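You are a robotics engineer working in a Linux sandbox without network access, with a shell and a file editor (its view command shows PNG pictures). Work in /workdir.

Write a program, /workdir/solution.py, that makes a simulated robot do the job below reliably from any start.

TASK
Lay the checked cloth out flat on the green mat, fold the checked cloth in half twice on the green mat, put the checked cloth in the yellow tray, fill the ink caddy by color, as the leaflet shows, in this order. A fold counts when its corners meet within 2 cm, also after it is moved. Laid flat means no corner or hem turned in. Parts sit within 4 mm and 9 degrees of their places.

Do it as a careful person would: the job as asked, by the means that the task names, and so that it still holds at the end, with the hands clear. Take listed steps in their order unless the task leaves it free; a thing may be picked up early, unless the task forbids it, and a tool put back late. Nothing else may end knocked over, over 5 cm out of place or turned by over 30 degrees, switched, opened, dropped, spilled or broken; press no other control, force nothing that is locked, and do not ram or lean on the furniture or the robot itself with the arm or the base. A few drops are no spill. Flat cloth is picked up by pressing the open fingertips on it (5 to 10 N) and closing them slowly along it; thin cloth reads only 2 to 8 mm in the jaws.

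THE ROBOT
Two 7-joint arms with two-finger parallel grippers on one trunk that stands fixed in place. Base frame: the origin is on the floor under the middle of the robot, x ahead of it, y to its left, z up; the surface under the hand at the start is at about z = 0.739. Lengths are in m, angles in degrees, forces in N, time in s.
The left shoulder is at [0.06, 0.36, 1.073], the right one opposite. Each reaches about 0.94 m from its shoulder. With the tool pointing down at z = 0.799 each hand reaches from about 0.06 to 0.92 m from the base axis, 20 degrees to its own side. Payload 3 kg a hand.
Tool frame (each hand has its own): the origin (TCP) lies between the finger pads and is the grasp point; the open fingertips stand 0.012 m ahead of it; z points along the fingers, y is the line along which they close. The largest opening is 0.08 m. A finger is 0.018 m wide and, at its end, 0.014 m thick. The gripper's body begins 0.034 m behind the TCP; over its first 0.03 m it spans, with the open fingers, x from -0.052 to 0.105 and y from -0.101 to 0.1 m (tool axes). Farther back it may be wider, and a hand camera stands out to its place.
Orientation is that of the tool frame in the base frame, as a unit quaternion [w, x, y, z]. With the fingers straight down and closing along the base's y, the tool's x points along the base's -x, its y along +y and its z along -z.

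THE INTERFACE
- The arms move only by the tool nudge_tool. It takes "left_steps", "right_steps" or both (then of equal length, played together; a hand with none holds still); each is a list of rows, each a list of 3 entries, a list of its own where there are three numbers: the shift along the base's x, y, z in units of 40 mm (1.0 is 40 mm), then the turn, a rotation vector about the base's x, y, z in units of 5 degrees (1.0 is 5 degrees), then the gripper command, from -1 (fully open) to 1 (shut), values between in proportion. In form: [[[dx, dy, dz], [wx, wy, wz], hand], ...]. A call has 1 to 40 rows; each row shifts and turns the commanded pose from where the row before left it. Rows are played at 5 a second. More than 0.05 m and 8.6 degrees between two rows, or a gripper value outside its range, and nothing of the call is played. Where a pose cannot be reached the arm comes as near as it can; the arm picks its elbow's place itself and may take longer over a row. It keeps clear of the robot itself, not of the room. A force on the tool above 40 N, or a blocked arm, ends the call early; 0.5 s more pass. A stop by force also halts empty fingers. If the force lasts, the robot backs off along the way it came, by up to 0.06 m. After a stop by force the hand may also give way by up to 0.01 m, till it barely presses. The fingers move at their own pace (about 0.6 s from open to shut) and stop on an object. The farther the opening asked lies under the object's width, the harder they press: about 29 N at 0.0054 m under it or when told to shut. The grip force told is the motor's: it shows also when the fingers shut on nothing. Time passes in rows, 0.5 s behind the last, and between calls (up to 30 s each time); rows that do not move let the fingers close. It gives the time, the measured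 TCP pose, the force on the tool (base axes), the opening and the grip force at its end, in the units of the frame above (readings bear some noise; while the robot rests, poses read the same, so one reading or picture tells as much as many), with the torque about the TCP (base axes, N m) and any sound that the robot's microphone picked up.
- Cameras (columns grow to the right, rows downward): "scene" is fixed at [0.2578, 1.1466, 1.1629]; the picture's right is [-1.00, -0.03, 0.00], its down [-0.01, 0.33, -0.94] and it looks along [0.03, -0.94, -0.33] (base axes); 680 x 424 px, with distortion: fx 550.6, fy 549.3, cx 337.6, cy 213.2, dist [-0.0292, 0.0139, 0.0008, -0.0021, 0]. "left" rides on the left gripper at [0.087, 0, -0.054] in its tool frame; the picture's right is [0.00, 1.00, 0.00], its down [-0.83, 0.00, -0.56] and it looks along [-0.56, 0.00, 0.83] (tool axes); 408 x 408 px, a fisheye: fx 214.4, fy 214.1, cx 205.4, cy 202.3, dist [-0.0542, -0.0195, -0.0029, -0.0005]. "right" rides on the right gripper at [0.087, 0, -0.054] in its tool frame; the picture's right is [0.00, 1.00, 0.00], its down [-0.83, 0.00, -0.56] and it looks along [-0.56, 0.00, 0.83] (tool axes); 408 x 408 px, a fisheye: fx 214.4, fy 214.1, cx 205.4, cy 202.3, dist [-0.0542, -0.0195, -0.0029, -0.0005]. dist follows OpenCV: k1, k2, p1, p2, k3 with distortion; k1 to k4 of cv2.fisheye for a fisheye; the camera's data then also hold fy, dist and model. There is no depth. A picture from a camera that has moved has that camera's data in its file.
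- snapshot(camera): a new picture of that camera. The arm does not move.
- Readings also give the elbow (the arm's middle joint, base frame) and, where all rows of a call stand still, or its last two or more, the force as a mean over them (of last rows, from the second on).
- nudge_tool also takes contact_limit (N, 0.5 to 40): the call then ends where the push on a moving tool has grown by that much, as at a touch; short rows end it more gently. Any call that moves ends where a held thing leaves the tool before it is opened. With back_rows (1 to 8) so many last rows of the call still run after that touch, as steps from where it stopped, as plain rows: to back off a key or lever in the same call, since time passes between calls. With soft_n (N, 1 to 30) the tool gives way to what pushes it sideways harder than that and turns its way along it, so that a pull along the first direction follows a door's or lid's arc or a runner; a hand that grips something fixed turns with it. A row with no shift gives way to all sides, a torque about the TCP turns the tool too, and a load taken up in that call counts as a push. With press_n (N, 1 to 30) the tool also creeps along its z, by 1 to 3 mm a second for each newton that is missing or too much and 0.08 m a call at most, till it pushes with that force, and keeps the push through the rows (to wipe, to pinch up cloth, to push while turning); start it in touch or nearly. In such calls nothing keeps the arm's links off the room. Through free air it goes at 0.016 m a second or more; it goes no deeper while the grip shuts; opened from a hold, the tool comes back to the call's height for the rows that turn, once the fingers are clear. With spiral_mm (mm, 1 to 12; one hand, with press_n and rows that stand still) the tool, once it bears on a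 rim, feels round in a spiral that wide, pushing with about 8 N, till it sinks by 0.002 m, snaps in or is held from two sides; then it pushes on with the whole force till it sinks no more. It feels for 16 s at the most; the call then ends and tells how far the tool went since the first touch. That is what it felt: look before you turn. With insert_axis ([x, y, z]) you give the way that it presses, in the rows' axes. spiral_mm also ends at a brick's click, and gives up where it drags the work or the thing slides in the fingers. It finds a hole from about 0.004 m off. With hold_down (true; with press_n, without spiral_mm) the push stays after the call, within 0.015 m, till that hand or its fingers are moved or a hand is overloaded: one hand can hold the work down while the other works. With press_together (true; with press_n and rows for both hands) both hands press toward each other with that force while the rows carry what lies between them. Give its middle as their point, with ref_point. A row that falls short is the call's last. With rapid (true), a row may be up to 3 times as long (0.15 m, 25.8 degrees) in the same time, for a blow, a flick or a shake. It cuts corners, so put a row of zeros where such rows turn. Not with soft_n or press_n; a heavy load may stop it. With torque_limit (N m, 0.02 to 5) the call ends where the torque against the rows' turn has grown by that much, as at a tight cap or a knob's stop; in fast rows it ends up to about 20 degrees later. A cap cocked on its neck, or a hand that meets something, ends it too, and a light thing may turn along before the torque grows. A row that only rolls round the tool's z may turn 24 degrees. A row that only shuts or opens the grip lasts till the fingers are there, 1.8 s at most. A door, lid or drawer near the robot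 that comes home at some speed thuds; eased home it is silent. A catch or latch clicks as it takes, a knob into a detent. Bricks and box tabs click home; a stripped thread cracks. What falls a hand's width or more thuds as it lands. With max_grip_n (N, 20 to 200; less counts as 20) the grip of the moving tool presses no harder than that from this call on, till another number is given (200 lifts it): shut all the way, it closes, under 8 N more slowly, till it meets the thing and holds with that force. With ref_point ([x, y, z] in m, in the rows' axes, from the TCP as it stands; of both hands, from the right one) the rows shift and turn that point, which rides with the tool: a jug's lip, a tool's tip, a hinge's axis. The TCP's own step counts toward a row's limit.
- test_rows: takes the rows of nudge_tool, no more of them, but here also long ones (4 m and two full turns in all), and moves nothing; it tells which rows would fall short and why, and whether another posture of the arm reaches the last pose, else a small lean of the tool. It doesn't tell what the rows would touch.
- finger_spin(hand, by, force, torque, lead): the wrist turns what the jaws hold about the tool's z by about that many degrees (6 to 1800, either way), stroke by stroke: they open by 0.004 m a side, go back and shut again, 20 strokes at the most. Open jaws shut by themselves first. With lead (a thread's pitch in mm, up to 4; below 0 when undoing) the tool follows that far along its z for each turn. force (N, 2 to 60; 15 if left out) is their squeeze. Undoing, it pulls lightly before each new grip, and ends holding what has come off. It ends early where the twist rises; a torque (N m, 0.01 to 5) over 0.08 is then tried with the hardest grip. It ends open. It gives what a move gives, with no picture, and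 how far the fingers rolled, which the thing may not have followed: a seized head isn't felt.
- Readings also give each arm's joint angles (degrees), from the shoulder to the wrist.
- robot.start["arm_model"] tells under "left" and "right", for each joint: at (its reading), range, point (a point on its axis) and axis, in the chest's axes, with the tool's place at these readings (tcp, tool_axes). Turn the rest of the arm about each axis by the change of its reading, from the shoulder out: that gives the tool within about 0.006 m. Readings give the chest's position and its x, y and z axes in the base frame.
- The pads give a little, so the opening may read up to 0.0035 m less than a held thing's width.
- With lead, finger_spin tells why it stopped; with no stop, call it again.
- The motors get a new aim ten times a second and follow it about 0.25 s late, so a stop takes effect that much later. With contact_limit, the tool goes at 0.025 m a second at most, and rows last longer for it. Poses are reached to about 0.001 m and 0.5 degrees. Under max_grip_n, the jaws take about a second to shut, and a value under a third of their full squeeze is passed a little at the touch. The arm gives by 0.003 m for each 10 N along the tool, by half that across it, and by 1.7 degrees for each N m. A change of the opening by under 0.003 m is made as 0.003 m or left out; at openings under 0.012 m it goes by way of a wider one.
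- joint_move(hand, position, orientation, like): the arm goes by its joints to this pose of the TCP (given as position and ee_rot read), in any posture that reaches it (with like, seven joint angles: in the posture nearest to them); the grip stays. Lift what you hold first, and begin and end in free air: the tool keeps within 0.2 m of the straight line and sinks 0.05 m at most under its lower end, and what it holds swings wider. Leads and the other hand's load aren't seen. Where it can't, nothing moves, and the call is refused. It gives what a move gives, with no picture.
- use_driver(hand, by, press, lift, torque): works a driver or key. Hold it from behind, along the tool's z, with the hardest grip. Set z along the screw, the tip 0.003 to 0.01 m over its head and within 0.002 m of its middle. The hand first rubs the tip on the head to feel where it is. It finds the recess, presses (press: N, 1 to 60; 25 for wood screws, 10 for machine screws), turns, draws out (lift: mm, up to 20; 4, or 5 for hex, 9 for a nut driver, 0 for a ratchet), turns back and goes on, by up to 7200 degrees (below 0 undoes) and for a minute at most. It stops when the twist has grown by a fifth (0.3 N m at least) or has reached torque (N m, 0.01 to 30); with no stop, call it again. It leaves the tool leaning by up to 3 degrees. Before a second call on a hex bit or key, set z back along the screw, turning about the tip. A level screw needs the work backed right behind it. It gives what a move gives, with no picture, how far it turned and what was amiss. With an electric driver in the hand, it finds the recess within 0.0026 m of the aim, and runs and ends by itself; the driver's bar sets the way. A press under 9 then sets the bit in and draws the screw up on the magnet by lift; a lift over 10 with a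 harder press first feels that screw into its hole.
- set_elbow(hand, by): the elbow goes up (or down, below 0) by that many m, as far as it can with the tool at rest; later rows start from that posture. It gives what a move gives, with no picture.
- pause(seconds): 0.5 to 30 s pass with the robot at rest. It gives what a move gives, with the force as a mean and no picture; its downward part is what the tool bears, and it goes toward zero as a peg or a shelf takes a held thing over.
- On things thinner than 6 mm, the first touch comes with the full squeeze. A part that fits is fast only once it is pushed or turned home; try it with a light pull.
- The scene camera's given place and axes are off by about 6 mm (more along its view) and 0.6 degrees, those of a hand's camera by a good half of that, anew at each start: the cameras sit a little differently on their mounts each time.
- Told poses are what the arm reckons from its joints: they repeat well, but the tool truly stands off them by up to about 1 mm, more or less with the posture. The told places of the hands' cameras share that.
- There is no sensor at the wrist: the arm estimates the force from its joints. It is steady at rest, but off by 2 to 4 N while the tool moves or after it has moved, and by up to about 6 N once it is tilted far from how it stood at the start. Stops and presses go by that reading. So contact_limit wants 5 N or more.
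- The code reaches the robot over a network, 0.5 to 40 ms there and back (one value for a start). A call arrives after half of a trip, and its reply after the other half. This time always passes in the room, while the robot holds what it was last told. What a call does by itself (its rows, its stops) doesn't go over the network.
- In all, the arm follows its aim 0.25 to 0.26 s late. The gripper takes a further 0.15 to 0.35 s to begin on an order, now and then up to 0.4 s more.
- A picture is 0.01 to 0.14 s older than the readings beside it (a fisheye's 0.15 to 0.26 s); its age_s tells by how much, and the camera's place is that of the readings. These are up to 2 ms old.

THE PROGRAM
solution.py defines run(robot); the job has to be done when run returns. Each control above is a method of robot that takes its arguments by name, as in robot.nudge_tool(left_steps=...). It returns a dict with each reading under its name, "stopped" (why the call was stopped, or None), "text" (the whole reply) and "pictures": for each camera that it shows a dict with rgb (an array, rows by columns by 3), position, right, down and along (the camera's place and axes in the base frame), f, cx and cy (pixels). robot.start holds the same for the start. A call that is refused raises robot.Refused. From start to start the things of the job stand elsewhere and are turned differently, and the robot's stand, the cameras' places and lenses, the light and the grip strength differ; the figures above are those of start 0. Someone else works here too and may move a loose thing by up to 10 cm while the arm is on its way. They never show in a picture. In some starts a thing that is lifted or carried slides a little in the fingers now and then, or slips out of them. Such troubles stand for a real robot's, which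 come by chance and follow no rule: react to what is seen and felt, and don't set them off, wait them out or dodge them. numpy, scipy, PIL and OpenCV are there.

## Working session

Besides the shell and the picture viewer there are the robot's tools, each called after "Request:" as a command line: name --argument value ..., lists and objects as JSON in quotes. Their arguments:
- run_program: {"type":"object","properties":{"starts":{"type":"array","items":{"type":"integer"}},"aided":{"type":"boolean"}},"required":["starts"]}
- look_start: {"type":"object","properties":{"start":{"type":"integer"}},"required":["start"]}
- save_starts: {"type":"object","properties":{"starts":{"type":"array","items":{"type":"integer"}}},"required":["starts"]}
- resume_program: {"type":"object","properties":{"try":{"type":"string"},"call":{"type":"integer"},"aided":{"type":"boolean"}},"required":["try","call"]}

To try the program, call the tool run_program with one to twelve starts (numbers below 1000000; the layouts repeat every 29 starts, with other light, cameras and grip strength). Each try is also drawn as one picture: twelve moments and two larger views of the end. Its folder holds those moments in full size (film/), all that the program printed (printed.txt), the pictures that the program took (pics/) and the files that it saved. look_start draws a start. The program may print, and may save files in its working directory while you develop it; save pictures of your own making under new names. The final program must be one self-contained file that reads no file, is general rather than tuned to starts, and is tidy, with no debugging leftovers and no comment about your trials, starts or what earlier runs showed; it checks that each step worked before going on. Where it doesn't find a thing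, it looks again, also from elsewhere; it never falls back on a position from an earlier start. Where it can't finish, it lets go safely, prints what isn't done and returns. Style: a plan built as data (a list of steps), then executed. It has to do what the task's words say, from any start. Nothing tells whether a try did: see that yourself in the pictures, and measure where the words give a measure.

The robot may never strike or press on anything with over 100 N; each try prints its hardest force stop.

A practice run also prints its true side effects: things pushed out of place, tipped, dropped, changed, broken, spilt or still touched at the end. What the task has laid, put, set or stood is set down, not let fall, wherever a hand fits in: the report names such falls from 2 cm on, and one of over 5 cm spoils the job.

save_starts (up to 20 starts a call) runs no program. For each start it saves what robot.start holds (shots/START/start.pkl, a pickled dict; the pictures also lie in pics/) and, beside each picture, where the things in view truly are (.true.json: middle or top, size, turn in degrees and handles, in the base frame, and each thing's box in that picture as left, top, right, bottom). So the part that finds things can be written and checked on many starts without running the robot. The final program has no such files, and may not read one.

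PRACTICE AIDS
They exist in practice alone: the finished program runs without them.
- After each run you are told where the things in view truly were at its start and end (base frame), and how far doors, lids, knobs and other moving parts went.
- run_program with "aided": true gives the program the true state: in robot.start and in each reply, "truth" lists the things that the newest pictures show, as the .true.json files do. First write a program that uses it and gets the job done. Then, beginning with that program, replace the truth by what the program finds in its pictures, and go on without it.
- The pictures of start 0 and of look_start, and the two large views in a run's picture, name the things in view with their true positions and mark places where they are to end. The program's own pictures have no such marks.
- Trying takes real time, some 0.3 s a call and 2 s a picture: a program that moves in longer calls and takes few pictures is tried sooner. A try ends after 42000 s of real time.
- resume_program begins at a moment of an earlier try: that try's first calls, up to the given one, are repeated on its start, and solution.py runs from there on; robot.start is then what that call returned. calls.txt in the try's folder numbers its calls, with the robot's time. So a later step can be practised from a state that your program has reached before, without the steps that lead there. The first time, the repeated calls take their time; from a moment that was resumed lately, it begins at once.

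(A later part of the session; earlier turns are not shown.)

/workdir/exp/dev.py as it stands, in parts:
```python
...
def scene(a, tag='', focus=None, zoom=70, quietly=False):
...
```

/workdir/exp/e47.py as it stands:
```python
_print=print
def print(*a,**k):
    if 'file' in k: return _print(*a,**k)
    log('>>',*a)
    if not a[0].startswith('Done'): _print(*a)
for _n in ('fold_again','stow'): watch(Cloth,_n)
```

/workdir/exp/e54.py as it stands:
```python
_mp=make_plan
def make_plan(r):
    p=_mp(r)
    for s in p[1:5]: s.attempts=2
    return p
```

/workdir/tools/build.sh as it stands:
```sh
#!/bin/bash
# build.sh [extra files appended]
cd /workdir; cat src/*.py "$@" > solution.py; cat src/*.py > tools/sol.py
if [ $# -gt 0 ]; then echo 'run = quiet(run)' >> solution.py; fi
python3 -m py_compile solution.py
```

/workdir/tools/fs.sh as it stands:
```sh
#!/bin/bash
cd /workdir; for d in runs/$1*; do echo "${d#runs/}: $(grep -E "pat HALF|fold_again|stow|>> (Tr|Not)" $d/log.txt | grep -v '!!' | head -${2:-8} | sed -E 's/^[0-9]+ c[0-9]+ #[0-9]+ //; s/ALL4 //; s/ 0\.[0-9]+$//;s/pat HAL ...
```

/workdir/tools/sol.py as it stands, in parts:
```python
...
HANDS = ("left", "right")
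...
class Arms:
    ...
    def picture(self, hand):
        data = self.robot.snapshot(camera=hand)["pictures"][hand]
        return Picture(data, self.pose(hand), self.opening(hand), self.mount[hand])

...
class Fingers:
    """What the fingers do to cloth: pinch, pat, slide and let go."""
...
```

Request:
resume_program --try "132_start271" --call 93 --aided true

```text
start 271: the program ran to its end; ended at 278 s after 79 calls; force stops 0; side effects: none; picture: runs/133_start271/film.png
truly, at the start (base frame, m): checked cloth middle [0.359, 0.494, 0.74], its own corners [[0.254, 0.656, 0.688], [0.271, 0.356, 0.664], [0.497, 0.34, 0.751], [0.5, 0.643, 0.749]], 84% lying open; green mat top [0.503, 0.151, 0.75], turned -86.0 degrees; yellow tray top [0.648, 0.495, 0.752], turned -95.0 degrees; pink ink cube middle [0.348, -0.173, 0.758], turned 76.0 degrees; pink dauber middle [0.486, -0.238, 0.774], turned -99.0 degrees; pink ink refill middle [0.493, -0.184, 0.778], turned -78.0 degrees; yellow ink cube middle [0.368, -0.25, 0.758], turned -133.0 degrees; yellow dauber middle [0.421, -0.089, 0.774], turned 131.0 degrees; yellow ink refill middle [0.409, -0.186, 0.778], turned -143.0 degrees; blue ink cube middle [0.36, -0.088, 0.758], turned -47.0 degrees; blue dauber middle [0.486, -0.133, 0.774], turned -53.0 degrees; blue ink refill middle [0.404, -0.142, 0.778], turned -93.0 degrees; yellow tray middle [0.648, 0.495, 0.762], turned -95.0 degrees; oak ink caddy middle [0.623, -0.166, 0.759], turned -86.0 degrees
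truly, at the end (base frame, m): checked cloth middle [0.653, 0.502, 0.761], its own corners [[0.578, 0.433, 0.753], [0.576, 0.443, 0.758], [0.587, 0.43, 0.758], [0.584, 0.445, 0.755]], 26% lying open; green mat top [0.503, 0.151, 0.75], turned -86.0 degrees; yellow tray top [0.648, 0.495, 0.752], turned -95.0 degrees; pink ink cube middle [0.348, -0.173, 0.758], turned 76.0 degrees; pink dauber middle [0.486, -0.238, 0.774], turned -99.0 degrees; pink ink refill middle [0.493, -0.184, 0.778], turned -78.0 degrees; yellow ink cube middle [0.368, -0.25, 0.758], turned -133.0 degrees; yellow dauber middle [0.421, -0.089, 0.774], turned 131.0 degrees; yellow ink refill middle [0.409, -0.186, 0.778], turned -143.0 degrees; blue ink cube middle [0.36, -0.088, 0.758], turned -47.0 degrees; blue dauber middle [0.486, -0.133, 0.774], turned -53.0 degrees; blue ink refill middle [0.404, -0.142, 0.778], turned -93.0 degrees; yellow tray middle [0.648, 0.495, 0.762], turned -95.0 degrees; folded blue baby t-shirt middle [0.456, 0.744, 0.777]; folded blue baby t-shirt middle [0.451, 0.737, 0.757]; oak ink caddy middle [0.623, -0.166, 0.759], turned -86.0 degrees
```

```bash
cd /workdir && grep -v sight runs/133*/log.txt | cut -c1-120; tools/build.sh exp/dev.py exp/devc.py exp/devp.py exp/e47.py exp/e54.py
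```

```text
   hold left -90 0 -0.09 -34
172 c16 #5 slide HALF [[11,-4,-2],[8,-15,2]] top 14 0.53
   follow [-1,0] -0.3
191 c29 #7 take_overhang 2.7 HALF [[10,-5,-2],[6,-12,-7]] top 32 0.51
   tilt 30
203 c34 #9 fold_again ALL4 21 [[14,14,0],[-5,5,-4],[5,0,-6]] x588 top 27 0.28
True
   hold left -90 0 -0.09 20
231 c50 #14 slide ALL4 20 [[1,-19,0],[7,0,-5],[-2,-3,-9]] x283 top 25 0.28
   follow [-2,1] -0.8
252 c63 #16 take_overhang 5.1 ALL4 22 [[1,-20,-5],[5,0,-13],[0,-4,-7]] x297 top 42 0.26
   tilt 30
273 c74 #19 stow ALL4 17 [[12,-12,0],[8,3,-3],[3,-10,-5]] x538 top 27 0.26
True
```

```bash
cd /workdir && cat > exp/e77.py <<'E'
_draw=Fingers.draw
def _dr(self,goals,*a,**k):
    _draw(self,goals,*a,**k)
    if traceback.extract_stack()[-2].name=='fold_once':
        for h in HANDS: self.arms.picture(h)
        scene(self.arms,'lift',quietly=True)
Fingers.draw=_dr
E
tools/build.sh exp/dev.py exp/devc.py exp/devp.py exp/e47.py exp/e54.py exp/e77.py
```

```text
(no output)
```

Request:
run_program --starts '[260,261,262,263,264,266,268,269,270,272,273,274]' --aided true

```text
start 260: the program ran to its end; ended at 572 s after 374 calls; force stops 0; side effects: none; picture: runs/134_start260/film.png
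truly, at the start (base frame, m): checked cloth middle [0.561, 0.33, 0.733], its own corners [[0.45, 0.495, 0.686], [0.463, 0.194, 0.663], [0.694, 0.171, 0.742], [0.709, 0.473, 0.74]], 86% lying open; green mat top [0.681, -0.002, 0.741], turned -89.0 degrees; yellow tray top [0.885, 0.338, 0.743], turned -117.0 degrees; pink ink cube middle [0.545, -0.325, 0.75], turned 58.0 degrees; pink dauber middle [0.663, -0.229, 0.765], turned 109.0 degrees; pink ink refill middle [0.644, -0.383, 0.769], turned -14.0 degrees; yellow ink cube middle [0.53, -0.384, 0.75], turned -159.0 degrees; yellow dauber middle [0.637, -0.281, 0.765], turned -81.0 degrees; yellow ink refill middle [0.645, -0.325, 0.769], turned -84.0 degrees; blue ink cube middle [0.546, -0.264, 0.75], turned -85.0 degrees; blue dauber middle [0.602, -0.33, 0.765], turned -84.0 degrees; blue ink refill middle [0.671, -0.447, 0.769], turned 120.0 degrees; oak ink caddy middle [0.785, -0.325, 0.75], turned -89.0 degrees; yellow tray middle [0.885, 0.338, 0.753], turned -117.0 degrees
truly, at the end (base frame, m): checked cloth middle [0.889, 0.342, 0.75], its own corners [[0.796, 0.316, 0.744], [0.795, 0.317, 0.752], [0.79, 0.309, 0.75], [0.804, 0.312, 0.746]], 28% lying open; green mat top [0.681, -0.002, 0.741], turned -89.0 degrees; yellow tray top [0.885, 0.338, 0.743], turned -117.0 degrees; pink ink cube middle [0.732, -0.272, 0.763], turned 1.0 degrees; pink dauber middle [0.787, -0.271, 0.778], turned 93.0 degrees; pink ink refill middle [0.837, -0.27, 0.782], turned -80.0 degrees; yellow ink cube middle [0.733, -0.325, 0.763], turned -179.0 degrees; yellow dauber middle [0.788, -0.325, 0.778], turned -36.0 degrees; yellow ink refill middle [0.839, -0.323, 0.782], turned -54.0 degrees; blue ink cube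 middle [0.735, -0.379, 0.763], turned -90.0 degrees; blue dauber middle [0.79, -0.379, 0.778], turned -83.0 degrees; blue ink refill middle [0.839, -0.378, 0.782], turned 14.0 degrees; folded blue baby t-shirt middle [0.664, 0.592, 0.768]; folded blue baby t-shirt middle [0.659, 0.586, 0.749]

start 261: the program ran to its end; ended at 595 s after 371 calls; force stops 0; side effects: none; picture: runs/134_start261/film.png
truly, at the start (base frame, m): checked cloth middle [0.328, 0.424, 0.734], its own corners [[0.221, 0.569, 0.667], [0.217, 0.268, 0.691], [0.48, 0.283, 0.742], [0.459, 0.585, 0.74]], 89% lying open; green mat top [0.433, 0.11, 0.741], turned -91.0 degrees; yellow tray top [0.581, 0.479, 0.743], turned -79.0 degrees; pink ink cube middle [0.265, -0.217, 0.75], turned -97.0 degrees; pink dauber middle [0.362, -0.264, 0.765], turned -29.0 degrees; pink ink refill middle [0.402, -0.15, 0.769], turned -87.0 degrees; yellow ink cube middle [0.3, -0.275, 0.75], turned 171.0 degrees; yellow dauber middle [0.316, -0.115, 0.765], turned -15.0 degrees; yellow ink refill middle [0.414, -0.245, 0.769], turned -78.0 degrees; blue ink cube middle [0.259, -0.155, 0.75], turned 32.0 degrees; blue dauber middle [0.318, -0.182, 0.765], turned -92.0 degrees; blue ink refill middle [0.356, -0.317, 0.769], turned -41.0 degrees; oak ink caddy middle [0.526, -0.216, 0.75], turned -91.0 degrees; yellow tray middle [0.581, 0.479, 0.753], turned -79.0 degrees; ink caddy leaflet middle [0.772, -0.036, 0.872], turned -104.0 degrees
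truly, at the end (base frame, m): checked cloth middle [0.581, 0.474, 0.753], its own corners [[0.523, 0.401, 0.744], [0.521, 0.409, 0.752], [0.523, 0.403, 0.751], [0.525, 0.402, 0.748]], 21% lying open; green mat top [0.433, 0.11, 0.741], turned -91.0 degrees; yellow tray top [0.581, 0.479, 0.743], turned -79.0 degrees; pink ink cube middle [0.475, -0.162, 0.763], turned -2.0 degrees; pink dauber middle [0.531, -0.163, 0.778], turned 16.0 degrees; pink ink refill middle [0.58, -0.163, 0.782], turned -42.0 degrees; yellow ink cube middle [0.474, -0.215, 0.763], turned -1.0 degrees; yellow dauber middle [0.529, -0.217, 0.778], turned -14.0 degrees; yellow ink refill middle [0.58, -0.216, 0.782], turned -93.0 degrees; blue ink cube middle [0.474, -0.269, 0.763], turned 179.0 degrees; blue dauber middle [0.529, -0.271, 0.778], turned -47.0 degrees; blue ink refill middle [0.578, -0.272, 0.782], turned -155.0 degrees; folded blue baby t-shirt middle [0.438, 0.704, 0.768]; oak ink caddy middle [0.525, -0.217, 0.75], turned -91.0 degrees; folded blue baby t-shirt middle [0.432, 0.698, 0.749]; yellow tray middle [0.581, 0.479, 0.753], turned -79.0 degrees

start 262: the program ran to its end; ended at 559 s after 372 calls; force stops 0; side effects: none; picture: runs/134_start262/film.png
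truly, at the start (base frame, m): checked cloth middle [0.368, 0.483, 0.728], its own corners [[0.255, 0.632, 0.669], [0.271, 0.331, 0.674], [0.52, 0.344, 0.736], [0.498, 0.645, 0.734]], 88% lying open; green mat top [0.493, 0.154, 0.735], turned -87.0 degrees; yellow tray top [0.636, 0.489, 0.737], turned -98.0 degrees; pink ink cube middle [0.346, -0.169, 0.744], turned 147.0 degrees; pink dauber middle [0.404, -0.158, 0.759], turned 121.0 degrees; pink ink refill middle [0.467, -0.12, 0.763], turned -83.0 degrees; yellow ink cube middle [0.329, -0.251, 0.744], turned -7.0 degrees; yellow dauber middle [0.39, -0.102, 0.759], turned -155.0 degrees; yellow ink refill middle [0.459, -0.168, 0.763], turned -171.0 degrees; blue ink cube middle [0.455, -0.219, 0.744], turned 49.0 degrees; blue dauber middle [0.397, -0.262, 0.759], turned -72.0 degrees; blue ink refill middle [0.464, -0.279, 0.763], turned -136.0 degrees; oak ink caddy middle [0.605, -0.166, 0.744], turned -87.0 degrees; ink caddy leaflet middle [0.83, 0.009, 0.866], turned -85.0 degrees; yellow tray middle [0.636, 0.489, 0.747], turned -98.0 degrees
truly, at the end (base frame, m): checked cloth middle [0.635, 0.493, 0.746], its own corners [[0.556, 0.435, 0.738], [0.562, 0.435, 0.746], [0.565, 0.43, 0.742], [0.566, 0.436, 0.74]], 23% lying open; green mat top [0.493, 0.154, 0.735], turned -87.0 degrees; yellow tray top [0.636, 0.489, 0.737], turned -98.0 degrees; pink ink cube middle [0.552, -0.113, 0.757], turned -177.0 degrees; pink dauber middle [0.606, -0.112, 0.772], turned 151.0 degrees; pink ink refill middle [0.656, -0.11, 0.776], turned -144.0 degrees; yellow ink cube middle [0.553, -0.168, 0.757], turned -178.0 degrees; yellow dauber middle [0.609, -0.166, 0.772], turned -110.0 degrees; yellow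 ink refill middle [0.658, -0.163, 0.776], turned -111.0 degrees; blue ink cube middle [0.556, -0.223, 0.757], turned 2.0 degrees; blue dauber middle [0.612, -0.22, 0.772], turned -73.0 degrees; blue ink refill middle [0.66, -0.217, 0.776], turned 178.0 degrees; folded blue baby t-shirt middle [0.462, 0.747, 0.762]; folded blue baby t-shirt middle [0.457, 0.741, 0.743]; oak ink caddy middle [0.605, -0.166, 0.744], turned -88.0 degrees; yellow tray middle [0.636, 0.489, 0.747], turned -98.0 degrees
Trouble: the blue cube is not in the fingers as it should be

start 263: the program ran to its end; ended at 838 s after 546 calls; force stops 0; side effects: none; picture: runs/134_start263/film.png
truly, at the start (base frame, m): checked cloth middle [0.51, 0.307, 0.736], its own corners [[0.386, 0.465, 0.695], [0.42, 0.168, 0.667], [0.654, 0.159, 0.744], [0.639, 0.458, 0.761]], 86% lying open; green mat top [0.653, 0.005, 0.743], turned -84.0 degrees; yellow tray top [0.749, 0.385, 0.745], turned -82.0 degrees; pink ink cube middle [0.603, -0.451, 0.751], turned 2.0 degrees; pink dauber middle [0.613, -0.398, 0.767], turned -86.0 degrees; pink ink refill middle [0.542, -0.25, 0.771], turned 33.0 degrees; yellow ink cube middle [0.527, -0.401, 0.751], turned -85.0 degrees; yellow dauber middle [0.556, -0.332, 0.767], turned 116.0 degrees; yellow ink refill middle [0.657, -0.344, 0.771], turned 4.0 degrees; blue ink cube middle [0.61, -0.257, 0.751], turned 98.0 degrees; blue dauber middle [0.659, -0.257, 0.767], turned -86.0 degrees; blue ink refill middle [0.683, -0.408, 0.771], turned -60.0 degrees; oak ink caddy middle [0.786, -0.307, 0.752], turned -84.0 degrees; yellow tray middle [0.749, 0.385, 0.755], turned -82.0 degrees; folded blue baby t-shirt middle [0.584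, 0.595, 0.769]
truly, at the end (base frame, m): checked cloth middle [0.75, 0.388, 0.752], its own corners [[0.69, 0.307, 0.746], [0.686, 0.311, 0.752], [0.69, 0.307, 0.751], [0.699, 0.31, 0.747]], 27% lying open; green mat top [0.653, 0.005, 0.743], turned -84.0 degrees; yellow tray top [0.749, 0.385, 0.745], turned -82.0 degrees; pink ink cube middle [0.732, -0.261, 0.764], turned 6.0 degrees; pink dauber middle [0.789, -0.254, 0.78], turned -81.0 degrees; pink ink refill middle [0.838, -0.249, 0.784], turned 91.0 degrees; yellow ink cube middle [0.74, -0.314, 0.764], turned -84.0 degrees; yellow dauber middle [0.794, -0.308, 0.78], turned 160.0 degrees; yellow ink refill middle [0.843, -0.303, 0.784], turned 129.0 degrees; blue ink cube middle [0.745, -0.367, 0.764], turned 96.0 degrees; blue dauber middle [0.798, -0.361, 0.78], turned -84.0 degrees; blue ink refill middle [0.849, -0.357, 0.784], turned -60.0 degrees; folded blue baby t-shirt middle [0.584, 0.595, 0.769]; folded blue baby t-shirt middle [0.579, 0.588, 0.75]
Trouble: the yellow refill is not in the fingers as it should be

start 264: the program ran to its end; ended at 831 s after 538 calls; force stops 0; side effects: none; picture: runs/134_start264/film.png
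truly, at the start (base frame, m): checked cloth middle [0.618, 0.273, 0.731], its own corners [[0.529, 0.449, 0.682], [0.5, 0.151, 0.663], [0.731, 0.099, 0.741], [0.784, 0.397, 0.738]], 86% lying open; green mat top [0.689, -0.094, 0.739], turned -97.0 degrees; yellow tray top [0.88, 0.222, 0.741], turned -109.0 degrees; pink ink cube middle [0.485, -0.4, 0.747], turned -158.0 degrees; pink dauber middle [0.611, -0.484, 0.763], turned 113.0 degrees; pink ink refill middle [0.617, -0.405, 0.767], turned 163.0 degrees; yellow ink cube middle [0.472, -0.463, 0.747], turned 125.0 degrees; yellow dauber middle [0.621, -0.361, 0.763], turned 176.0 degrees; yellow ink refill middle [0.545, -0.464, 0.767], turned 87.0 degrees; blue ink cube middle [0.533, -0.348, 0.747], turned -96.0 degrees; blue dauber middle [0.569, -0.409, 0.763], turned -173.0 degrees; blue ink refill middle [0.641, -0.309, 0.767], turned 3.0 degrees; oak ink caddy middle [0.749, -0.428, 0.748], turned -97.0 degrees; yellow tray middle [0.88, 0.222, 0.751], turned -109.0 degrees; folded blue baby t-shirt middle [0.753, 0.497, 0.766]; folded blue baby t-shirt middle [0.747, 0.491, 0.746]
truly, at the end (base frame, m): checked cloth middle [0.887, 0.228, 0.747], its own corners [[0.8, 0.186, 0.742], [0.795, 0.185, 0.748], [0.797, 0.18, 0.747], [0.81, 0.186, 0.744]], 27% lying open; green mat top [0.689, -0.094, 0.739], turned -97.0 degrees; yellow tray top [0.88, 0.222, 0.741], turned -109.0 degrees; pink ink cube middle [0.708, -0.367, 0.76], turned -97.0 degrees; pink dauber middle [0.763, -0.374, 0.776], turned 111.0 degrees; pink ink refill middle [0.812, -0.381, 0.78], turned 102.0 degrees; yellow ink cube middle [0.7, -0.421, 0.76], turned 82.0 degrees; yellow dauber middle [0.756, -0.428, 0.776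], turned 130.0 degrees; yellow ink refill middle [0.805, -0.434, 0.78], turned 49.0 degrees; blue ink cube middle [0.693, -0.475, 0.76], turned -98.0 degrees; blue dauber middle [0.748, -0.481, 0.776], turned -174.0 degrees; blue ink refill middle [0.798, -0.488, 0.78], turned -19.0 degrees
Trouble: the blue refill is not in the fingers as it should be

start 266: the program ran to its end; ended at 739 s after 463 calls; force stops 0; side effects: none; picture: runs/134_start266/film.png
truly, at the start (base frame, m): checked cloth middle [0.365, 0.325, 0.732], its own corners [[0.281, 0.491, 0.668], [0.256, 0.192, 0.665], [0.488, 0.16, 0.743], [0.519, 0.461, 0.741]], 83% lying open; green mat top [0.449, -0.013, 0.742], turned -96.0 degrees; yellow tray top [0.659, 0.288, 0.744], turned -105.0 degrees; pink ink cube middle [0.335, -0.282, 0.75], turned 35.0 degrees; pink dauber middle [0.379, -0.371, 0.766], turned 0.0 degrees; pink ink refill middle [0.405, -0.255, 0.77], turned 51.0 degrees; yellow ink cube middle [0.23, -0.397, 0.75], turned 109.0 degrees; yellow dauber middle [0.276, -0.313, 0.766], turned -92.0 degrees; yellow ink refill middle [0.304, -0.402, 0.77], turned 77.0 degrees; blue ink cube middle [0.276, -0.242, 0.75], turned -88.0 degrees; blue dauber middle [0.33, -0.348, 0.766], turned 88.0 degrees; blue ink refill middle [0.223, -0.264, 0.77], turned -114.0 degrees; ink caddy leaflet middle [0.771, -0.235, 0.873], turned -90.0 degrees; yellow tray middle [0.659, 0.288, 0.754], turned -105.0 degrees; oak ink caddy middle [0.512, -0.346, 0.751], turned -96.0 degrees
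truly, at the end (base frame, m): checked cloth middle [0.674, 0.297, 0.749], its own corners [[0.593, 0.251, 0.745], [0.589, 0.251, 0.753], [0.592, 0.246, 0.752], [0.6, 0.246, 0.747]], 27% lying open; green mat top [0.449, -0.013, 0.742], turned -96.0 degrees; yellow tray top [0.659, 0.288, 0.744], turned -105.0 degrees; pink ink cube middle [0.461, -0.284, 0.763], turned 173.0 degrees; pink dauber middle [0.515, -0.292, 0.779], turned -124.0 degrees; pink ink refill middle [0.565, -0.299, 0.783], turned 49.0 degrees; yellow ink cube middle [0.455, -0.339, 0.763], turned 173.0 degrees; yellow dauber middle [0.508, -0.345, 0.779], turned -69.0 degrees; yellow ink refill middle [0.558, -0.351, 0.783], turned 120.0 degrees; blue ink cube middle [0.447, -0.391, 0.763], turned 173.0 degrees; blue dauber middle [0.501, -0.399, 0.779], turned -64.0 degrees; blue ink refill middle [0.551, -0.405, 0.783], turned -121.0 degrees; oak ink caddy middle [0.505, -0.345, 0.751], turned -97.0 degrees; folded blue baby t-shirt middle [0.505, 0.579, 0.769]; folded blue baby t-shirt middle [0.499, 0.573, 0.749]; yellow tray middle [0.659, 0.288, 0.754], turned -105.0 degrees

start 268: the program ran to its end; ended at 683 s after 459 calls; force stops 0; side effects: none; picture: runs/134_start268/film.png
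truly, at the start (base frame, m): checked cloth middle [0.627, 0.322, 0.735], its own corners [[0.534, 0.498, 0.689], [0.515, 0.198, 0.665], [0.743, 0.151, 0.744], [0.79, 0.45, 0.742]], 86% lying open; green mat top [0.715, -0.021, 0.743], turned -94.0 degrees; yellow tray top [0.883, 0.296, 0.745], turned -95.0 degrees; pink ink cube middle [0.62, -0.446, 0.752], turned -3.0 degrees; pink dauber middle [0.556, -0.293, 0.767], turned -155.0 degrees; pink ink refill middle [0.558, -0.361, 0.771], turned -154.0 degrees; yellow ink cube middle [0.538, -0.417, 0.752], turned -50.0 degrees; yellow dauber middle [0.646, -0.24, 0.767], turned 27.0 degrees; yellow ink refill middle [0.625, -0.372, 0.771], turned -96.0 degrees; blue ink cube middle [0.67, -0.396, 0.752], turned -172.0 degrees; blue dauber middle [0.661, -0.32, 0.767], turned 61.0 degrees; blue ink refill middle [0.673, -0.448, 0.771], turned -91.0 degrees; oak ink caddy middle [0.787, -0.352, 0.752], turned -94.0 degrees
truly, at the end (base frame, m): checked cloth middle [0.883, 0.3, 0.754], its own corners [[0.81, 0.235, 0.746], [0.805, 0.238, 0.752], [0.807, 0.232, 0.751], [0.818, 0.237, 0.748]], 26% lying open; green mat top [0.715, -0.021, 0.743], turned -94.0 degrees; yellow tray top [0.883, 0.296, 0.745], turned -95.0 degrees; pink ink cube middle [0.741, -0.291, 0.765], turned -5.0 degrees; pink dauber middle [0.795, -0.294, 0.78], turned -156.0 degrees; pink ink refill middle [0.846, -0.299, 0.784], turned -174.0 degrees; yellow ink cube middle [0.737, -0.344, 0.765], turned -5.0 degrees; yellow dauber middle [0.791, -0.35, 0.78], turned 72.0 degrees; yellow ink refill middle [0.84, -0.354, 0.784], turned -67.0 degrees; blue ink cube middle [0.732, -0.399, 0.765], turned 175.0 degrees; blue dauber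 middle [0.787, -0.403, 0.78], turned 60.0 degrees; blue ink refill middle [0.837, -0.407, 0.784], turned -45.0 degrees
Trouble: the pink refill is not to be seen

start 269: the program ran to its end; ended at 854 s after 684 calls; force stops 0; side effects: none; picture: runs/134_start269/film.png
truly, at the start (base frame, m): checked cloth middle [0.363, 0.378, 0.737], its own corners [[0.259, 0.538, 0.681], [0.272, 0.236, 0.667], [0.502, 0.226, 0.747], [0.503, 0.529, 0.745]], 84% lying open; green mat top [0.494, 0.043, 0.746], turned -88.0 degrees; yellow tray top [0.642, 0.406, 0.748], turned -98.0 degrees; pink ink cube middle [0.347, -0.26, 0.755], turned -90.0 degrees; pink dauber middle [0.471, -0.352, 0.77], turned -20.0 degrees; pink ink refill middle [0.468, -0.221, 0.774], turned -158.0 degrees; yellow ink cube middle [0.337, -0.377, 0.755], turned -72.0 degrees; yellow dauber middle [0.403, -0.217, 0.77], turned -149.0 degrees; yellow ink refill middle [0.386, -0.36, 0.774], turned -98.0 degrees; blue ink cube middle [0.346, -0.193, 0.755], turned -11.0 degrees; blue dauber middle [0.47, -0.271, 0.77], turned -74.0 degrees; blue ink refill middle [0.56, -0.392, 0.774], turned -82.0 degrees; oak ink caddy middle [0.603, -0.278, 0.755], turned -88.0 degrees; ink caddy leaflet middle [0.85, -0.051, 0.877], turned -99.0 degrees; yellow tray middle [0.642, 0.406, 0.758], turned -98.0 degrees; folded blue baby t-shirt middle [0.467, 0.636, 0.773]
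truly, at the end (base frame, m): checked cloth middle [0.645, 0.41, 0.76], its own corners [[0.567, 0.347, 0.749], [0.567, 0.354, 0.755], [0.57, 0.348, 0.755], [0.578, 0.35, 0.751]], 24% lying open; green mat top [0.494, 0.043, 0.746], turned -88.0 degrees; yellow tray top [0.642, 0.406, 0.748], turned -98.0 degrees; pink ink cube middle [0.347, -0.26, 0.755], turned -90.0 degrees; pink dauber middle [0.471, -0.352, 0.77], turned -20.0 degrees; pink ink refill middle [0.654, -0.224, 0.787], turned -113.0 degrees; yellow ink cube middle [0.337, -0.377, 0.755], turned -72.0 degrees; yellow dauber middle [0.403, -0.217, 0.77], turned -149.0 degrees; yellow ink refill middle [0.723, -0.264, 0.755], turned -107.0 degrees; blue ink cube middle [0.346, -0.193, 0.755], turned -11.0 degrees; blue dauber middle [0.47, -0.271, 0.77], turned -74.0 degrees; blue ink refill middle [0.658, -0.33, 0.787], turned -157.0 degrees; folded blue baby t-shirt middle [0.467, 0.636, 0.773]; folded blue baby t-shirt middle [0.462, 0.63, 0.754]; oak ink caddy middle [0.603, -0.279, 0.755], turned -88.0 degrees; yellow tray middle [0.642, 0.406, 0.758], turned -98.0 degrees
Trouble: the yellow refill is not in the fingers as it should be
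Trouble: the fingers find no way to the yellow refill
Trouble: the fingers find no way to the yellow refill
Trouble: the fingers find no way to the yellow refill
Trouble: the fingers find no way to the yellow refill
Trouble: the fingers find no way to the yellow refill
Trouble: the fingers find no way to the yellow refill
Trouble: the fingers find no way to the yellow refill
Trouble: the fingers find no way to the yellow refill
Trouble: the fingers find no way to the yellow refill
Not done: fill the ink caddy by colour

start 270: the program ran to its end; ended at 729 s after 480 calls; force stops 0; side effects: none; picture: runs/134_start270/film.png
truly, at the start (base frame, m): checked cloth middle [0.47, 0.434, 0.748], its own corners [[0.359, 0.582, 0.684], [0.361, 0.284, 0.698], [0.622, 0.301, 0.751], [0.596, 0.592, 0.78]], 84% lying open; green mat top [0.583, 0.126, 0.75], turned -89.0 degrees; yellow tray top [0.675, 0.472, 0.752], turned -92.0 degrees; pink ink cube middle [0.425, -0.186, 0.758], turned -110.0 degrees; pink dauber middle [0.496, -0.255, 0.774], turned -93.0 degrees; pink ink refill middle [0.486, -0.195, 0.778], turned -4.0 degrees; yellow ink cube middle [0.438, -0.264, 0.758], turned 162.0 degrees; yellow dauber middle [0.559, -0.132, 0.774], turned -91.0 degrees; yellow ink refill middle [0.503, -0.094, 0.778], turned 106.0 degrees; blue ink cube middle [0.435, -0.12, 0.758], turned 167.0 degrees; blue dauber middle [0.567, -0.188, 0.774], turned 41.0 degrees; blue ink refill middle [0.551, -0.246, 0.778], turned -86.0 degrees; oak ink caddy middle [0.683, -0.198, 0.759], turned -89.0 degrees; yellow tray middle [0.675, 0.472, 0.762], turned -92.0 degrees
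truly, at the end (base frame, m): checked cloth middle [0.67, 0.478, 0.762], its own corners [[0.598, 0.413, 0.753], [0.597, 0.421, 0.76], [0.598, 0.416, 0.758], [0.605, 0.42, 0.755]], 23% lying open; green mat top [0.583, 0.126, 0.75], turned -89.0 degrees; yellow tray top [0.675, 0.472, 0.752], turned -92.0 degrees; pink ink cube middle [0.63, -0.146, 0.771], turned -179.0 degrees; pink dauber middle [0.686, -0.146, 0.787], turned -92.0 degrees; pink ink refill middle [0.735, -0.146, 0.791], turned 27.0 degrees; yellow ink cube middle [0.63, -0.201, 0.771], turned 180.0 degrees; yellow dauber middle [0.684, -0.201, 0.787], turned -137.0 degrees; yellow ink refill middle [0.734, -0.2, 0.791], turned -62.0 degrees; blue ink cube middle [0.629, -0.254, 0.771], turned -180.0 degrees; blue dauber middle [0.684, -0.255, 0.787], turned 71.0 degrees; blue ink refill middle [0.735, -0.255, 0.791], turned -117.0 degrees; folded blue baby t-shirt middle [0.572, 0.72, 0.776]; folded blue baby t-shirt middle [0.567, 0.714, 0.757]; yellow tray middle [0.675, 0.472, 0.762], turned -92.0 degrees; oak ink caddy middle [0.68, -0.2, 0.759], turned -90.0 degrees
Trouble: the yellow refill is not in the fingers as it should be

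start 272: the program ran to its end; ended at 542 s after 361 calls; force stops 0; side effects: none; picture: runs/134_start272/film.png
truly, at the start (base frame, m): checked cloth middle [0.451, 0.392, 0.727], its own corners [[0.341, 0.535, 0.66], [0.342, 0.234, 0.686], [0.607, 0.255, 0.735], [0.579, 0.556, 0.733]], 90% lying open; green mat top [0.561, 0.062, 0.734], turned -90.0 degrees; yellow tray top [0.708, 0.434, 0.736], turned -95.0 degrees; pink ink cube middle [0.409, -0.253, 0.742], turned -110.0 degrees; pink dauber middle [0.539, -0.321, 0.758], turned -89.0 degrees; pink ink refill middle [0.546, -0.223, 0.762], turned -165.0 degrees; yellow ink cube middle [0.428, -0.386, 0.742], turned -45.0 degrees; yellow dauber middle [0.524, -0.156, 0.759], turned 158.0 degrees; yellow ink refill middle [0.519, -0.278, 0.762], turned -167.0 degrees; blue ink cube middle [0.468, -0.154, 0.744], turned -49.0 degrees; blue dauber middle [0.49, -0.22, 0.758], turned -7.0 degrees; blue ink refill middle [0.426, -0.324, 0.762], turned 34.0 degrees; oak ink caddy middle [0.658, -0.263, 0.743], turned -90.0 degrees; yellow tray middle [0.708, 0.434, 0.746], turned -95.0 degrees; ink caddy leaflet middle [0.903, 0.0, 0.865], turned -94.0 degrees
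truly, at the end (base frame, m): checked cloth middle [0.707, 0.435, 0.746], its own corners [[0.636, 0.366, 0.737], [0.631, 0.376, 0.743], [0.635, 0.371, 0.742], [0.643, 0.371, 0.739]], 24% lying open; green mat top [0.561, 0.062, 0.734], turned -90.0 degrees; yellow tray top [0.708, 0.434, 0.736], turned -95.0 degrees; pink ink cube middle [0.607, -0.209, 0.755], turned -90.0 degrees; pink dauber middle [0.662, -0.209, 0.771], turned -88.0 degrees; pink ink refill middle [0.711, -0.21, 0.775], turned 165.0 degrees; yellow ink cube middle [0.606, -0.264, 0.755], turned -90.0 degrees; yellow dauber middle [0.662, -0.263, 0.771], turned 113.0 degrees; yellow ink refill middle [0.712, -0.264, 0.775], turned -137.0 degrees; blue ink cube middle [0.607, -0.317, 0.755], turned -90.0 degrees; blue dauber middle [0.661, -0.318, 0.771], turned -7.0 degrees; blue ink refill middle [0.712, -0.317, 0.775], turned -11.0 degrees; folded blue baby t-shirt middle [0.557, 0.657, 0.761]; folded blue baby t-shirt middle [0.551, 0.65, 0.741]; oak ink caddy middle [0.657, -0.263, 0.743], turned -90.0 degrees; yellow tray middle [0.708, 0.434, 0.746], turned -95.0 degrees

start 273: the program ran to its end; ended at 626 s after 434 calls; force stops 0; side effects: none; picture: runs/134_start273/film.png
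truly, at the start (base frame, m): checked cloth middle [0.441, 0.434, 0.738], its own corners [[0.344, 0.607, 0.689], [0.335, 0.307, 0.666], [0.561, 0.266, 0.747], [0.599, 0.566, 0.745]], 85% lying open; green mat top [0.54, 0.103, 0.746], turned -93.0 degrees; yellow tray top [0.745, 0.434, 0.748], turned -125.0 degrees; pink ink cube middle [0.365, -0.214, 0.755], turned -98.0 degrees; pink dauber middle [0.48, -0.213, 0.77], turned -18.0 degrees; pink ink refill middle [0.495, -0.146, 0.774], turned 96.0 degrees; yellow ink cube middle [0.341, -0.272, 0.755], turned -107.0 degrees; yellow dauber middle [0.435, -0.129, 0.77], turned -92.0 degrees; yellow ink refill middle [0.409, -0.271, 0.774], turned 94.0 degrees; blue ink cube middle [0.375, -0.139, 0.755], turned 29.0 degrees; blue dauber middle [0.415, -0.318, 0.77], turned 17.0 degrees; blue ink refill middle [0.471, -0.264, 0.774], turned -155.0 degrees; oak ink caddy middle [0.622, -0.226, 0.755], turned -93.0 degrees; yellow tray middle [0.745, 0.434, 0.758], turned -125.0 degrees; ink caddy leaflet middle [0.878, 0.006, 0.877], turned -106.0 degrees; folded blue baby t-shirt middle [0.564, 0.697, 0.773]
truly, at the end (base frame, m): checked cloth middle [0.752, 0.436, 0.755], its own corners [[0.65, 0.418, 0.749], [0.656, 0.424, 0.758], [0.658, 0.416, 0.757], [0.662, 0.413, 0.751]], 27% lying open; green mat top [0.54, 0.103, 0.746], turned -93.0 degrees; yellow tray top [0.745, 0.434, 0.748], turned -125.0 degrees; pink ink cube middle [0.572, -0.17, 0.768], turned 177.0 degrees; pink dauber middle [0.629, -0.172, 0.783], turned -18.0 degrees; pink ink refill middle [0.678, -0.175, 0.787], turned 96.0 degrees; yellow ink cube middle [0.57, -0.224, 0.768], turned 87.0 degrees; yellow dauber middle [0.625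, -0.227, 0.783], turned -48.0 degrees; yellow ink refill middle [0.675, -0.228, 0.787], turned 144.0 degrees; blue ink cube middle [0.569, -0.278, 0.768], turned -3.0 degrees; blue dauber middle [0.623, -0.28, 0.783], turned 17.0 degrees; blue ink refill middle [0.673, -0.282, 0.787], turned 159.0 degrees; folded blue baby t-shirt middle [0.564, 0.697, 0.773]; folded blue baby t-shirt middle [0.559, 0.691, 0.754]; oak ink caddy middle [0.622, -0.226, 0.755], turned -93.0 degrees
Trouble: the yellow dauber is no longer where it was
Trouble: the blue cube is not in the fingers as it should be
Trouble: the blue cube is not in the fingers as it should be

start 274: the program ran to its end; ended at 597 s after 392 calls; force stops 0; side effects: none; picture: runs/134_start274/film.png
truly, at the start (base frame, m): checked cloth middle [0.529, 0.363, 0.742], its own corners [[0.438, 0.513, 0.67], [0.405, 0.214, 0.702], [0.671, 0.213, 0.748], [0.668, 0.512, 0.758]], 88% lying open; green mat top [0.602, 0.009, 0.749], turned -96.0 degrees; yellow tray top [0.83, 0.32, 0.751], turned -108.0 degrees; pink ink cube middle [0.415, -0.305, 0.758], turned -96.0 degrees; pink dauber middle [0.543, -0.331, 0.773], turned 84.0 degrees; pink ink refill middle [0.441, -0.215, 0.777], turned 162.0 degrees; yellow ink cube middle [0.399, -0.374, 0.758], turned -85.0 degrees; yellow dauber middle [0.48, -0.275, 0.773], turned -88.0 degrees; yellow ink refill middle [0.526, -0.389, 0.777], turned -98.0 degrees; blue ink cube middle [0.549, -0.235, 0.758], turned -131.0 degrees; blue dauber middle [0.466, -0.35, 0.773], turned 99.0 degrees; blue ink refill middle [0.542, -0.285, 0.777], turned -94.0 degrees; oak ink caddy middle [0.664, -0.325, 0.758], turned -96.0 degrees;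 ink caddy leaflet middle [0.946, -0.108, 0.88], turned -110.0 degrees
truly, at the end (base frame, m): checked cloth middle [0.834, 0.323, 0.76], its own corners [[0.746, 0.279, 0.752], [0.742, 0.284, 0.757], [0.745, 0.277, 0.757], [0.756, 0.28, 0.755]], 27% lying open; green mat top [0.602, 0.009, 0.749], turned -96.0 degrees; yellow tray top [0.83, 0.32, 0.751], turned -108.0 degrees; pink ink cube middle [0.617, -0.268, 0.771], turned -97.0 degrees; pink dauber middle [0.671, -0.274, 0.786], turned 84.0 degrees; pink ink refill middle [0.72, -0.281, 0.79], turned -154.0 degrees; yellow ink cube middle [0.61, -0.322, 0.771], turned -97.0 degrees; yellow dauber middle [0.663, -0.328, 0.786], turned -133.0 degrees; yellow ink refill middle [0.715, -0.335, 0.79], turned -127.0 degrees; blue ink cube middle [0.603, -0.375, 0.771], turned -97.0 degrees; blue dauber middle [0.658, -0.381, 0.786], turned 98.0 degrees; blue ink refill middle [0.707, -0.387, 0.79], turned -34.0 degrees; oak ink caddy middle [0.66, -0.328, 0.758], turned -97.0 degrees; folded blue baby t-shirt middle [0.663, 0.6, 0.776]; folded blue baby t-shirt middle [0.657, 0.595, 0.757]
```

```bash
cd /workdir && tools/fs.sh 134 6 | sed 's/ top [0-9]*//g'; grep "!!" runs/134*/log.txt | cut -c6-170; ls tools
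```

```text
134_start260: H (8,0,-2 -5,1,-2)|Q 14 (7,-1,-2 -4,6,-6 -4,-3,-8)|T 15 (-1,-9,-2 10,0,-6 1,0,-8)
134_start261: H (7,5,-2 -5,-6,-2)|Q 14 (3,-2,-2 3,-4,-4 8,-10,-6)|T 11 (1,-6,-1 3,-8,-4 0,-8,-8)
134_start262: H (8,3,-2 -3,-6,-2)|Q 11 (4,3,-3 -3,0,-5 0,-7,-7)|T 11 (4,-5,-4 4,2,-6 -6,-1,-8)|>> Trouble: the blue cube is not in the fingers as it should be
134_start263: H (9,2,-2 0,-1,-1)|Q 12 (3,3,-1 -2,8,-6 1,-3,-7)|T 14 (3,-5,-1 13,-3,-5 3,-5,-6)|>> Trouble: the yellow refill is not in the fingers as it should be
134_start264: H (10,2,-2 0,-2,-2)|Q 15 (4,3,-1 -9,10,-5 -6,0,-7)|T 16 (4,-4,-1 14,6,-4 4,3,-6)|>> Trouble: the blue refill is not in the fingers as it should be
134_start266: H (8,4,-2 -1,-2,-1)|Q 9 (3,1,-1 -1,6,-5 2,-3,-7)|T 13 (4,-4,-1 12,-2,-6 4,1,-8)
134_start268: H (8,4,-2 -2,-3,-1)|Q 11 (4,1,-1 -3,9,-5 0,1,-7)|T 14 (3,-6,-1 13,0,-4 5,-3,-6)|>> Trouble: the pink refill is not to be seen
134_start269: H (8,4,-2 1,-2,-2)|Q 11 (4,5,0 -1,10,-4 3,1,-6)|T 12 (4,-6,0 11,-2,-4 1,-7,-6)|>> Trouble: the yellow refill is not in the fingers as it should be|>> Trouble: the fingers find no way to the yellow refill|>> Trouble: the fingers find no way to the yellow refill
134_start270: H (7,6,-1 -5,-2,0)|Q 9 (4,-1,-2 -1,4,-5 4,-3,-6)|T 11 (1,-5,-2 8,-1,-5 1,-8,-7)|>> Trouble: the yellow refill is not in the fingers as it should be
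134_start272: H (7,3,-2 -2,-2,-1)|Q 9 (3,3,-1 2,8,-4 6,0,-6)|T 14 (4,-5,-1 12,-4,-4 6,-10,-6)
134_start273: H (10,3,-2 3,1,-2)|Q 13 (6,6,0 4,10,-5 8,-2,-7)|T 14 (6,-5,-1 11,-6,-7 -1,-8,-9)|>> Trouble: the yellow dauber is no longer where it was|>> Trouble: the blue cube is not in the fingers as it should be|>> Trouble: the blue cube is not in the fingers as it should be
134_start274: H (11,4,-3 2,-1,-2)|Q 12 (5,6,0 -1,12,-3 3,2,-6)|T 15 (5,-6,0 15,1,-2 5,-4,-5)
134_start260/log.txt:   !! 556.8 fill.move.insert the right tool went since the first touch: [-0.0036, 0.0021, -0.009] | stopped in row 3 (right hand): it sank 
134_start261/log.txt:   !! 553.3 travel.unwind.glide right hand out of reach, approached as far as the arm can: row 7 (row 7: joint 5, 6 at its end (1 is at the sh
134_start261/log.txt:   !! 579.3 fill.move.insert the right tool went since the first touch: [-0.0021, -0.0014, -0.009] | stopped in row 3 (right hand): it sank
134_start262/log.txt:   !! 457.9 fill.move.insert the right tool went since the first touch: [0.0014, 0.0013, -0.0088] | stopped in row 3 (right hand): it sank 
134_start262/log.txt:   !! 518.0 fill.move.insert the right tool went since the first touch: [0.0014, -0.0009, -0.0091] | stopped in row 3 (right hand): it sank
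134_start263/log.txt:   !! 401.1 travel.move.glide stopped in row 8 (right hand): the held thing left the tool; the commanded pose is now the measured one
134_start263/log.txt:   !! 614.6 fill.move.insert the right tool went since the first touch: [0.0011, 0.0066, -0.0011]
134_start263/log.txt:   !! 617.9 travel.move.glide stopped in row 8 (right hand): the held thing left the tool; the commanded pose is now the measured one
134_start263/log.txt:   !! 726.8 fill.move.insert the right tool went since the first touch: [-0.0016, 0.0018, -0.0091] | stopped in row 3 (right hand): it sank
134_start263/log.txt:   !! 822.3 fill.move.insert the right tool went since the first touch: [0.0046, -0.0073, -0.0008]
134_start264/log.txt:   !! 458.3 travel.move.glide stopped in row 10 (right hand): the held thing left the tool; the commanded pose is now the measured one
134_start264/log.txt:   !! 761.6 fill.move.insert the right tool went since the first touch: [-0.0008, 0.0014, -0.0087] | stopped in row 3 (right hand): it sank
134_start264/log.txt:   !! 813.9 fill.move.insert the right tool went since the first touch: [0.0022, -0.0006, -0.0004]
134_start266/log.txt:   !! 507.5 fill.move.insert the right tool went since the first touch: [0.0065, 0.0018, -0.0094] | stopped in row 3 (right hand): it sank 
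134_start266/log.txt:   !! 539.3 fill.move.insert the right tool went since the first touch: [-0.0036, -0.003, -0.0089] | stopped in row 3 (right hand): it sank
134_start266/log.txt:   !! 724.2 fill.move.insert the right tool went since the first touch: [0.0008, 0.0011, -0.0079] | stopped in row 3 (right hand): it sank 
134_start268/log.txt:   !! 479.6 fill.move.insert the right tool went since the first touch: [-0.0008, 0.0054, -0.0091] | stopped in row 3 (right hand): it sank
134_start268/log.txt:   !! 558.5 fill.move.insert the right tool went since the first touch: [0.0001, -0.0003, -0.009] | stopped in row 3 (right hand): it sank 
134_start268/log.txt:   !! 667.4 fill.move.insert the right tool went since the first touch: [-0.0008, -0.0001, -0.0079] | stopped in row 3 (right hand): it san
134_start269/log.txt:   !! 399.4 insert.move.glide stopped in row 1 (right hand): the held thing left the tool; the commanded pose is now the measured one
134_start270/log.txt:   !! 398.8 fill.move.insert the right tool went since the first touch: [0.0035, 0.0017, -0.0009] | stopped in row 3 (right hand): the held
134_start270/log.txt:   !! 465.3 travel.move.glide stopped in row 26 (right hand): the held thing left the tool; the commanded pose is now the measured one
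134_start272/log.txt:   !! 429.3 fill.move.insert the right tool went since the first touch: [0.0007, -0.0001, -0.0088] | stopped in row 3 (right hand): it sank
134_start273/log.txt:   !! 481.4 travel.move.glide stopped in row 6 (right hand): the held thing left the tool; the commanded pose is now the measured one
134_start273/log.txt:   !! 514.7 lift.move.glide stopped in row 4 (right hand): the held thing left the tool; the commanded pose is now the measured one
134_start274/log.txt:   !! 514.7 fill.move.insert the right tool went since the first touch: [-0.0055, -0.0004, -0.0092] | stopped in row 3 (right hand): it san
134_start274/log.txt:   !! 537.8 fill.move.insert the right tool went since the first touch: [-0.002, -0.0009, -0.0089] | stopped in row 3 (right hand): it sank
134_start274/log.txt:   !! 582.4 fill.move.insert the right tool went since the first touch: [-0.0024, 0.0021, -0.009] | stopped in row 3 (right hand): it sank 
build.sh
c1.py
c10.py
c2.py
c3.py
c4.py
c5.py
c6.py
c7.py
c8.py
c9.py
common.py
cs.py
ed.py
f2.py
fm.py
fs.sh
h.py
h2.py
hv.sh
lg.sh
o1.py
o2.py
o3.py
o4.py
o5.py
o6.py
o7.py
o8.py
o9.py
oc.py
off.py
pin.py
pin2.py
pin3.py
pv.py
q2.py
q3.py
q4.py
sg.py
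sn.py
sol.py
st.sh
sv.sh
t1.py
t10.py
t11.py
t2.py
t3.py
t4.py
t5.py
t9.py
tc.py
z1.py
z2.py
z3.py
z4.py
z5.py
zm.py
```

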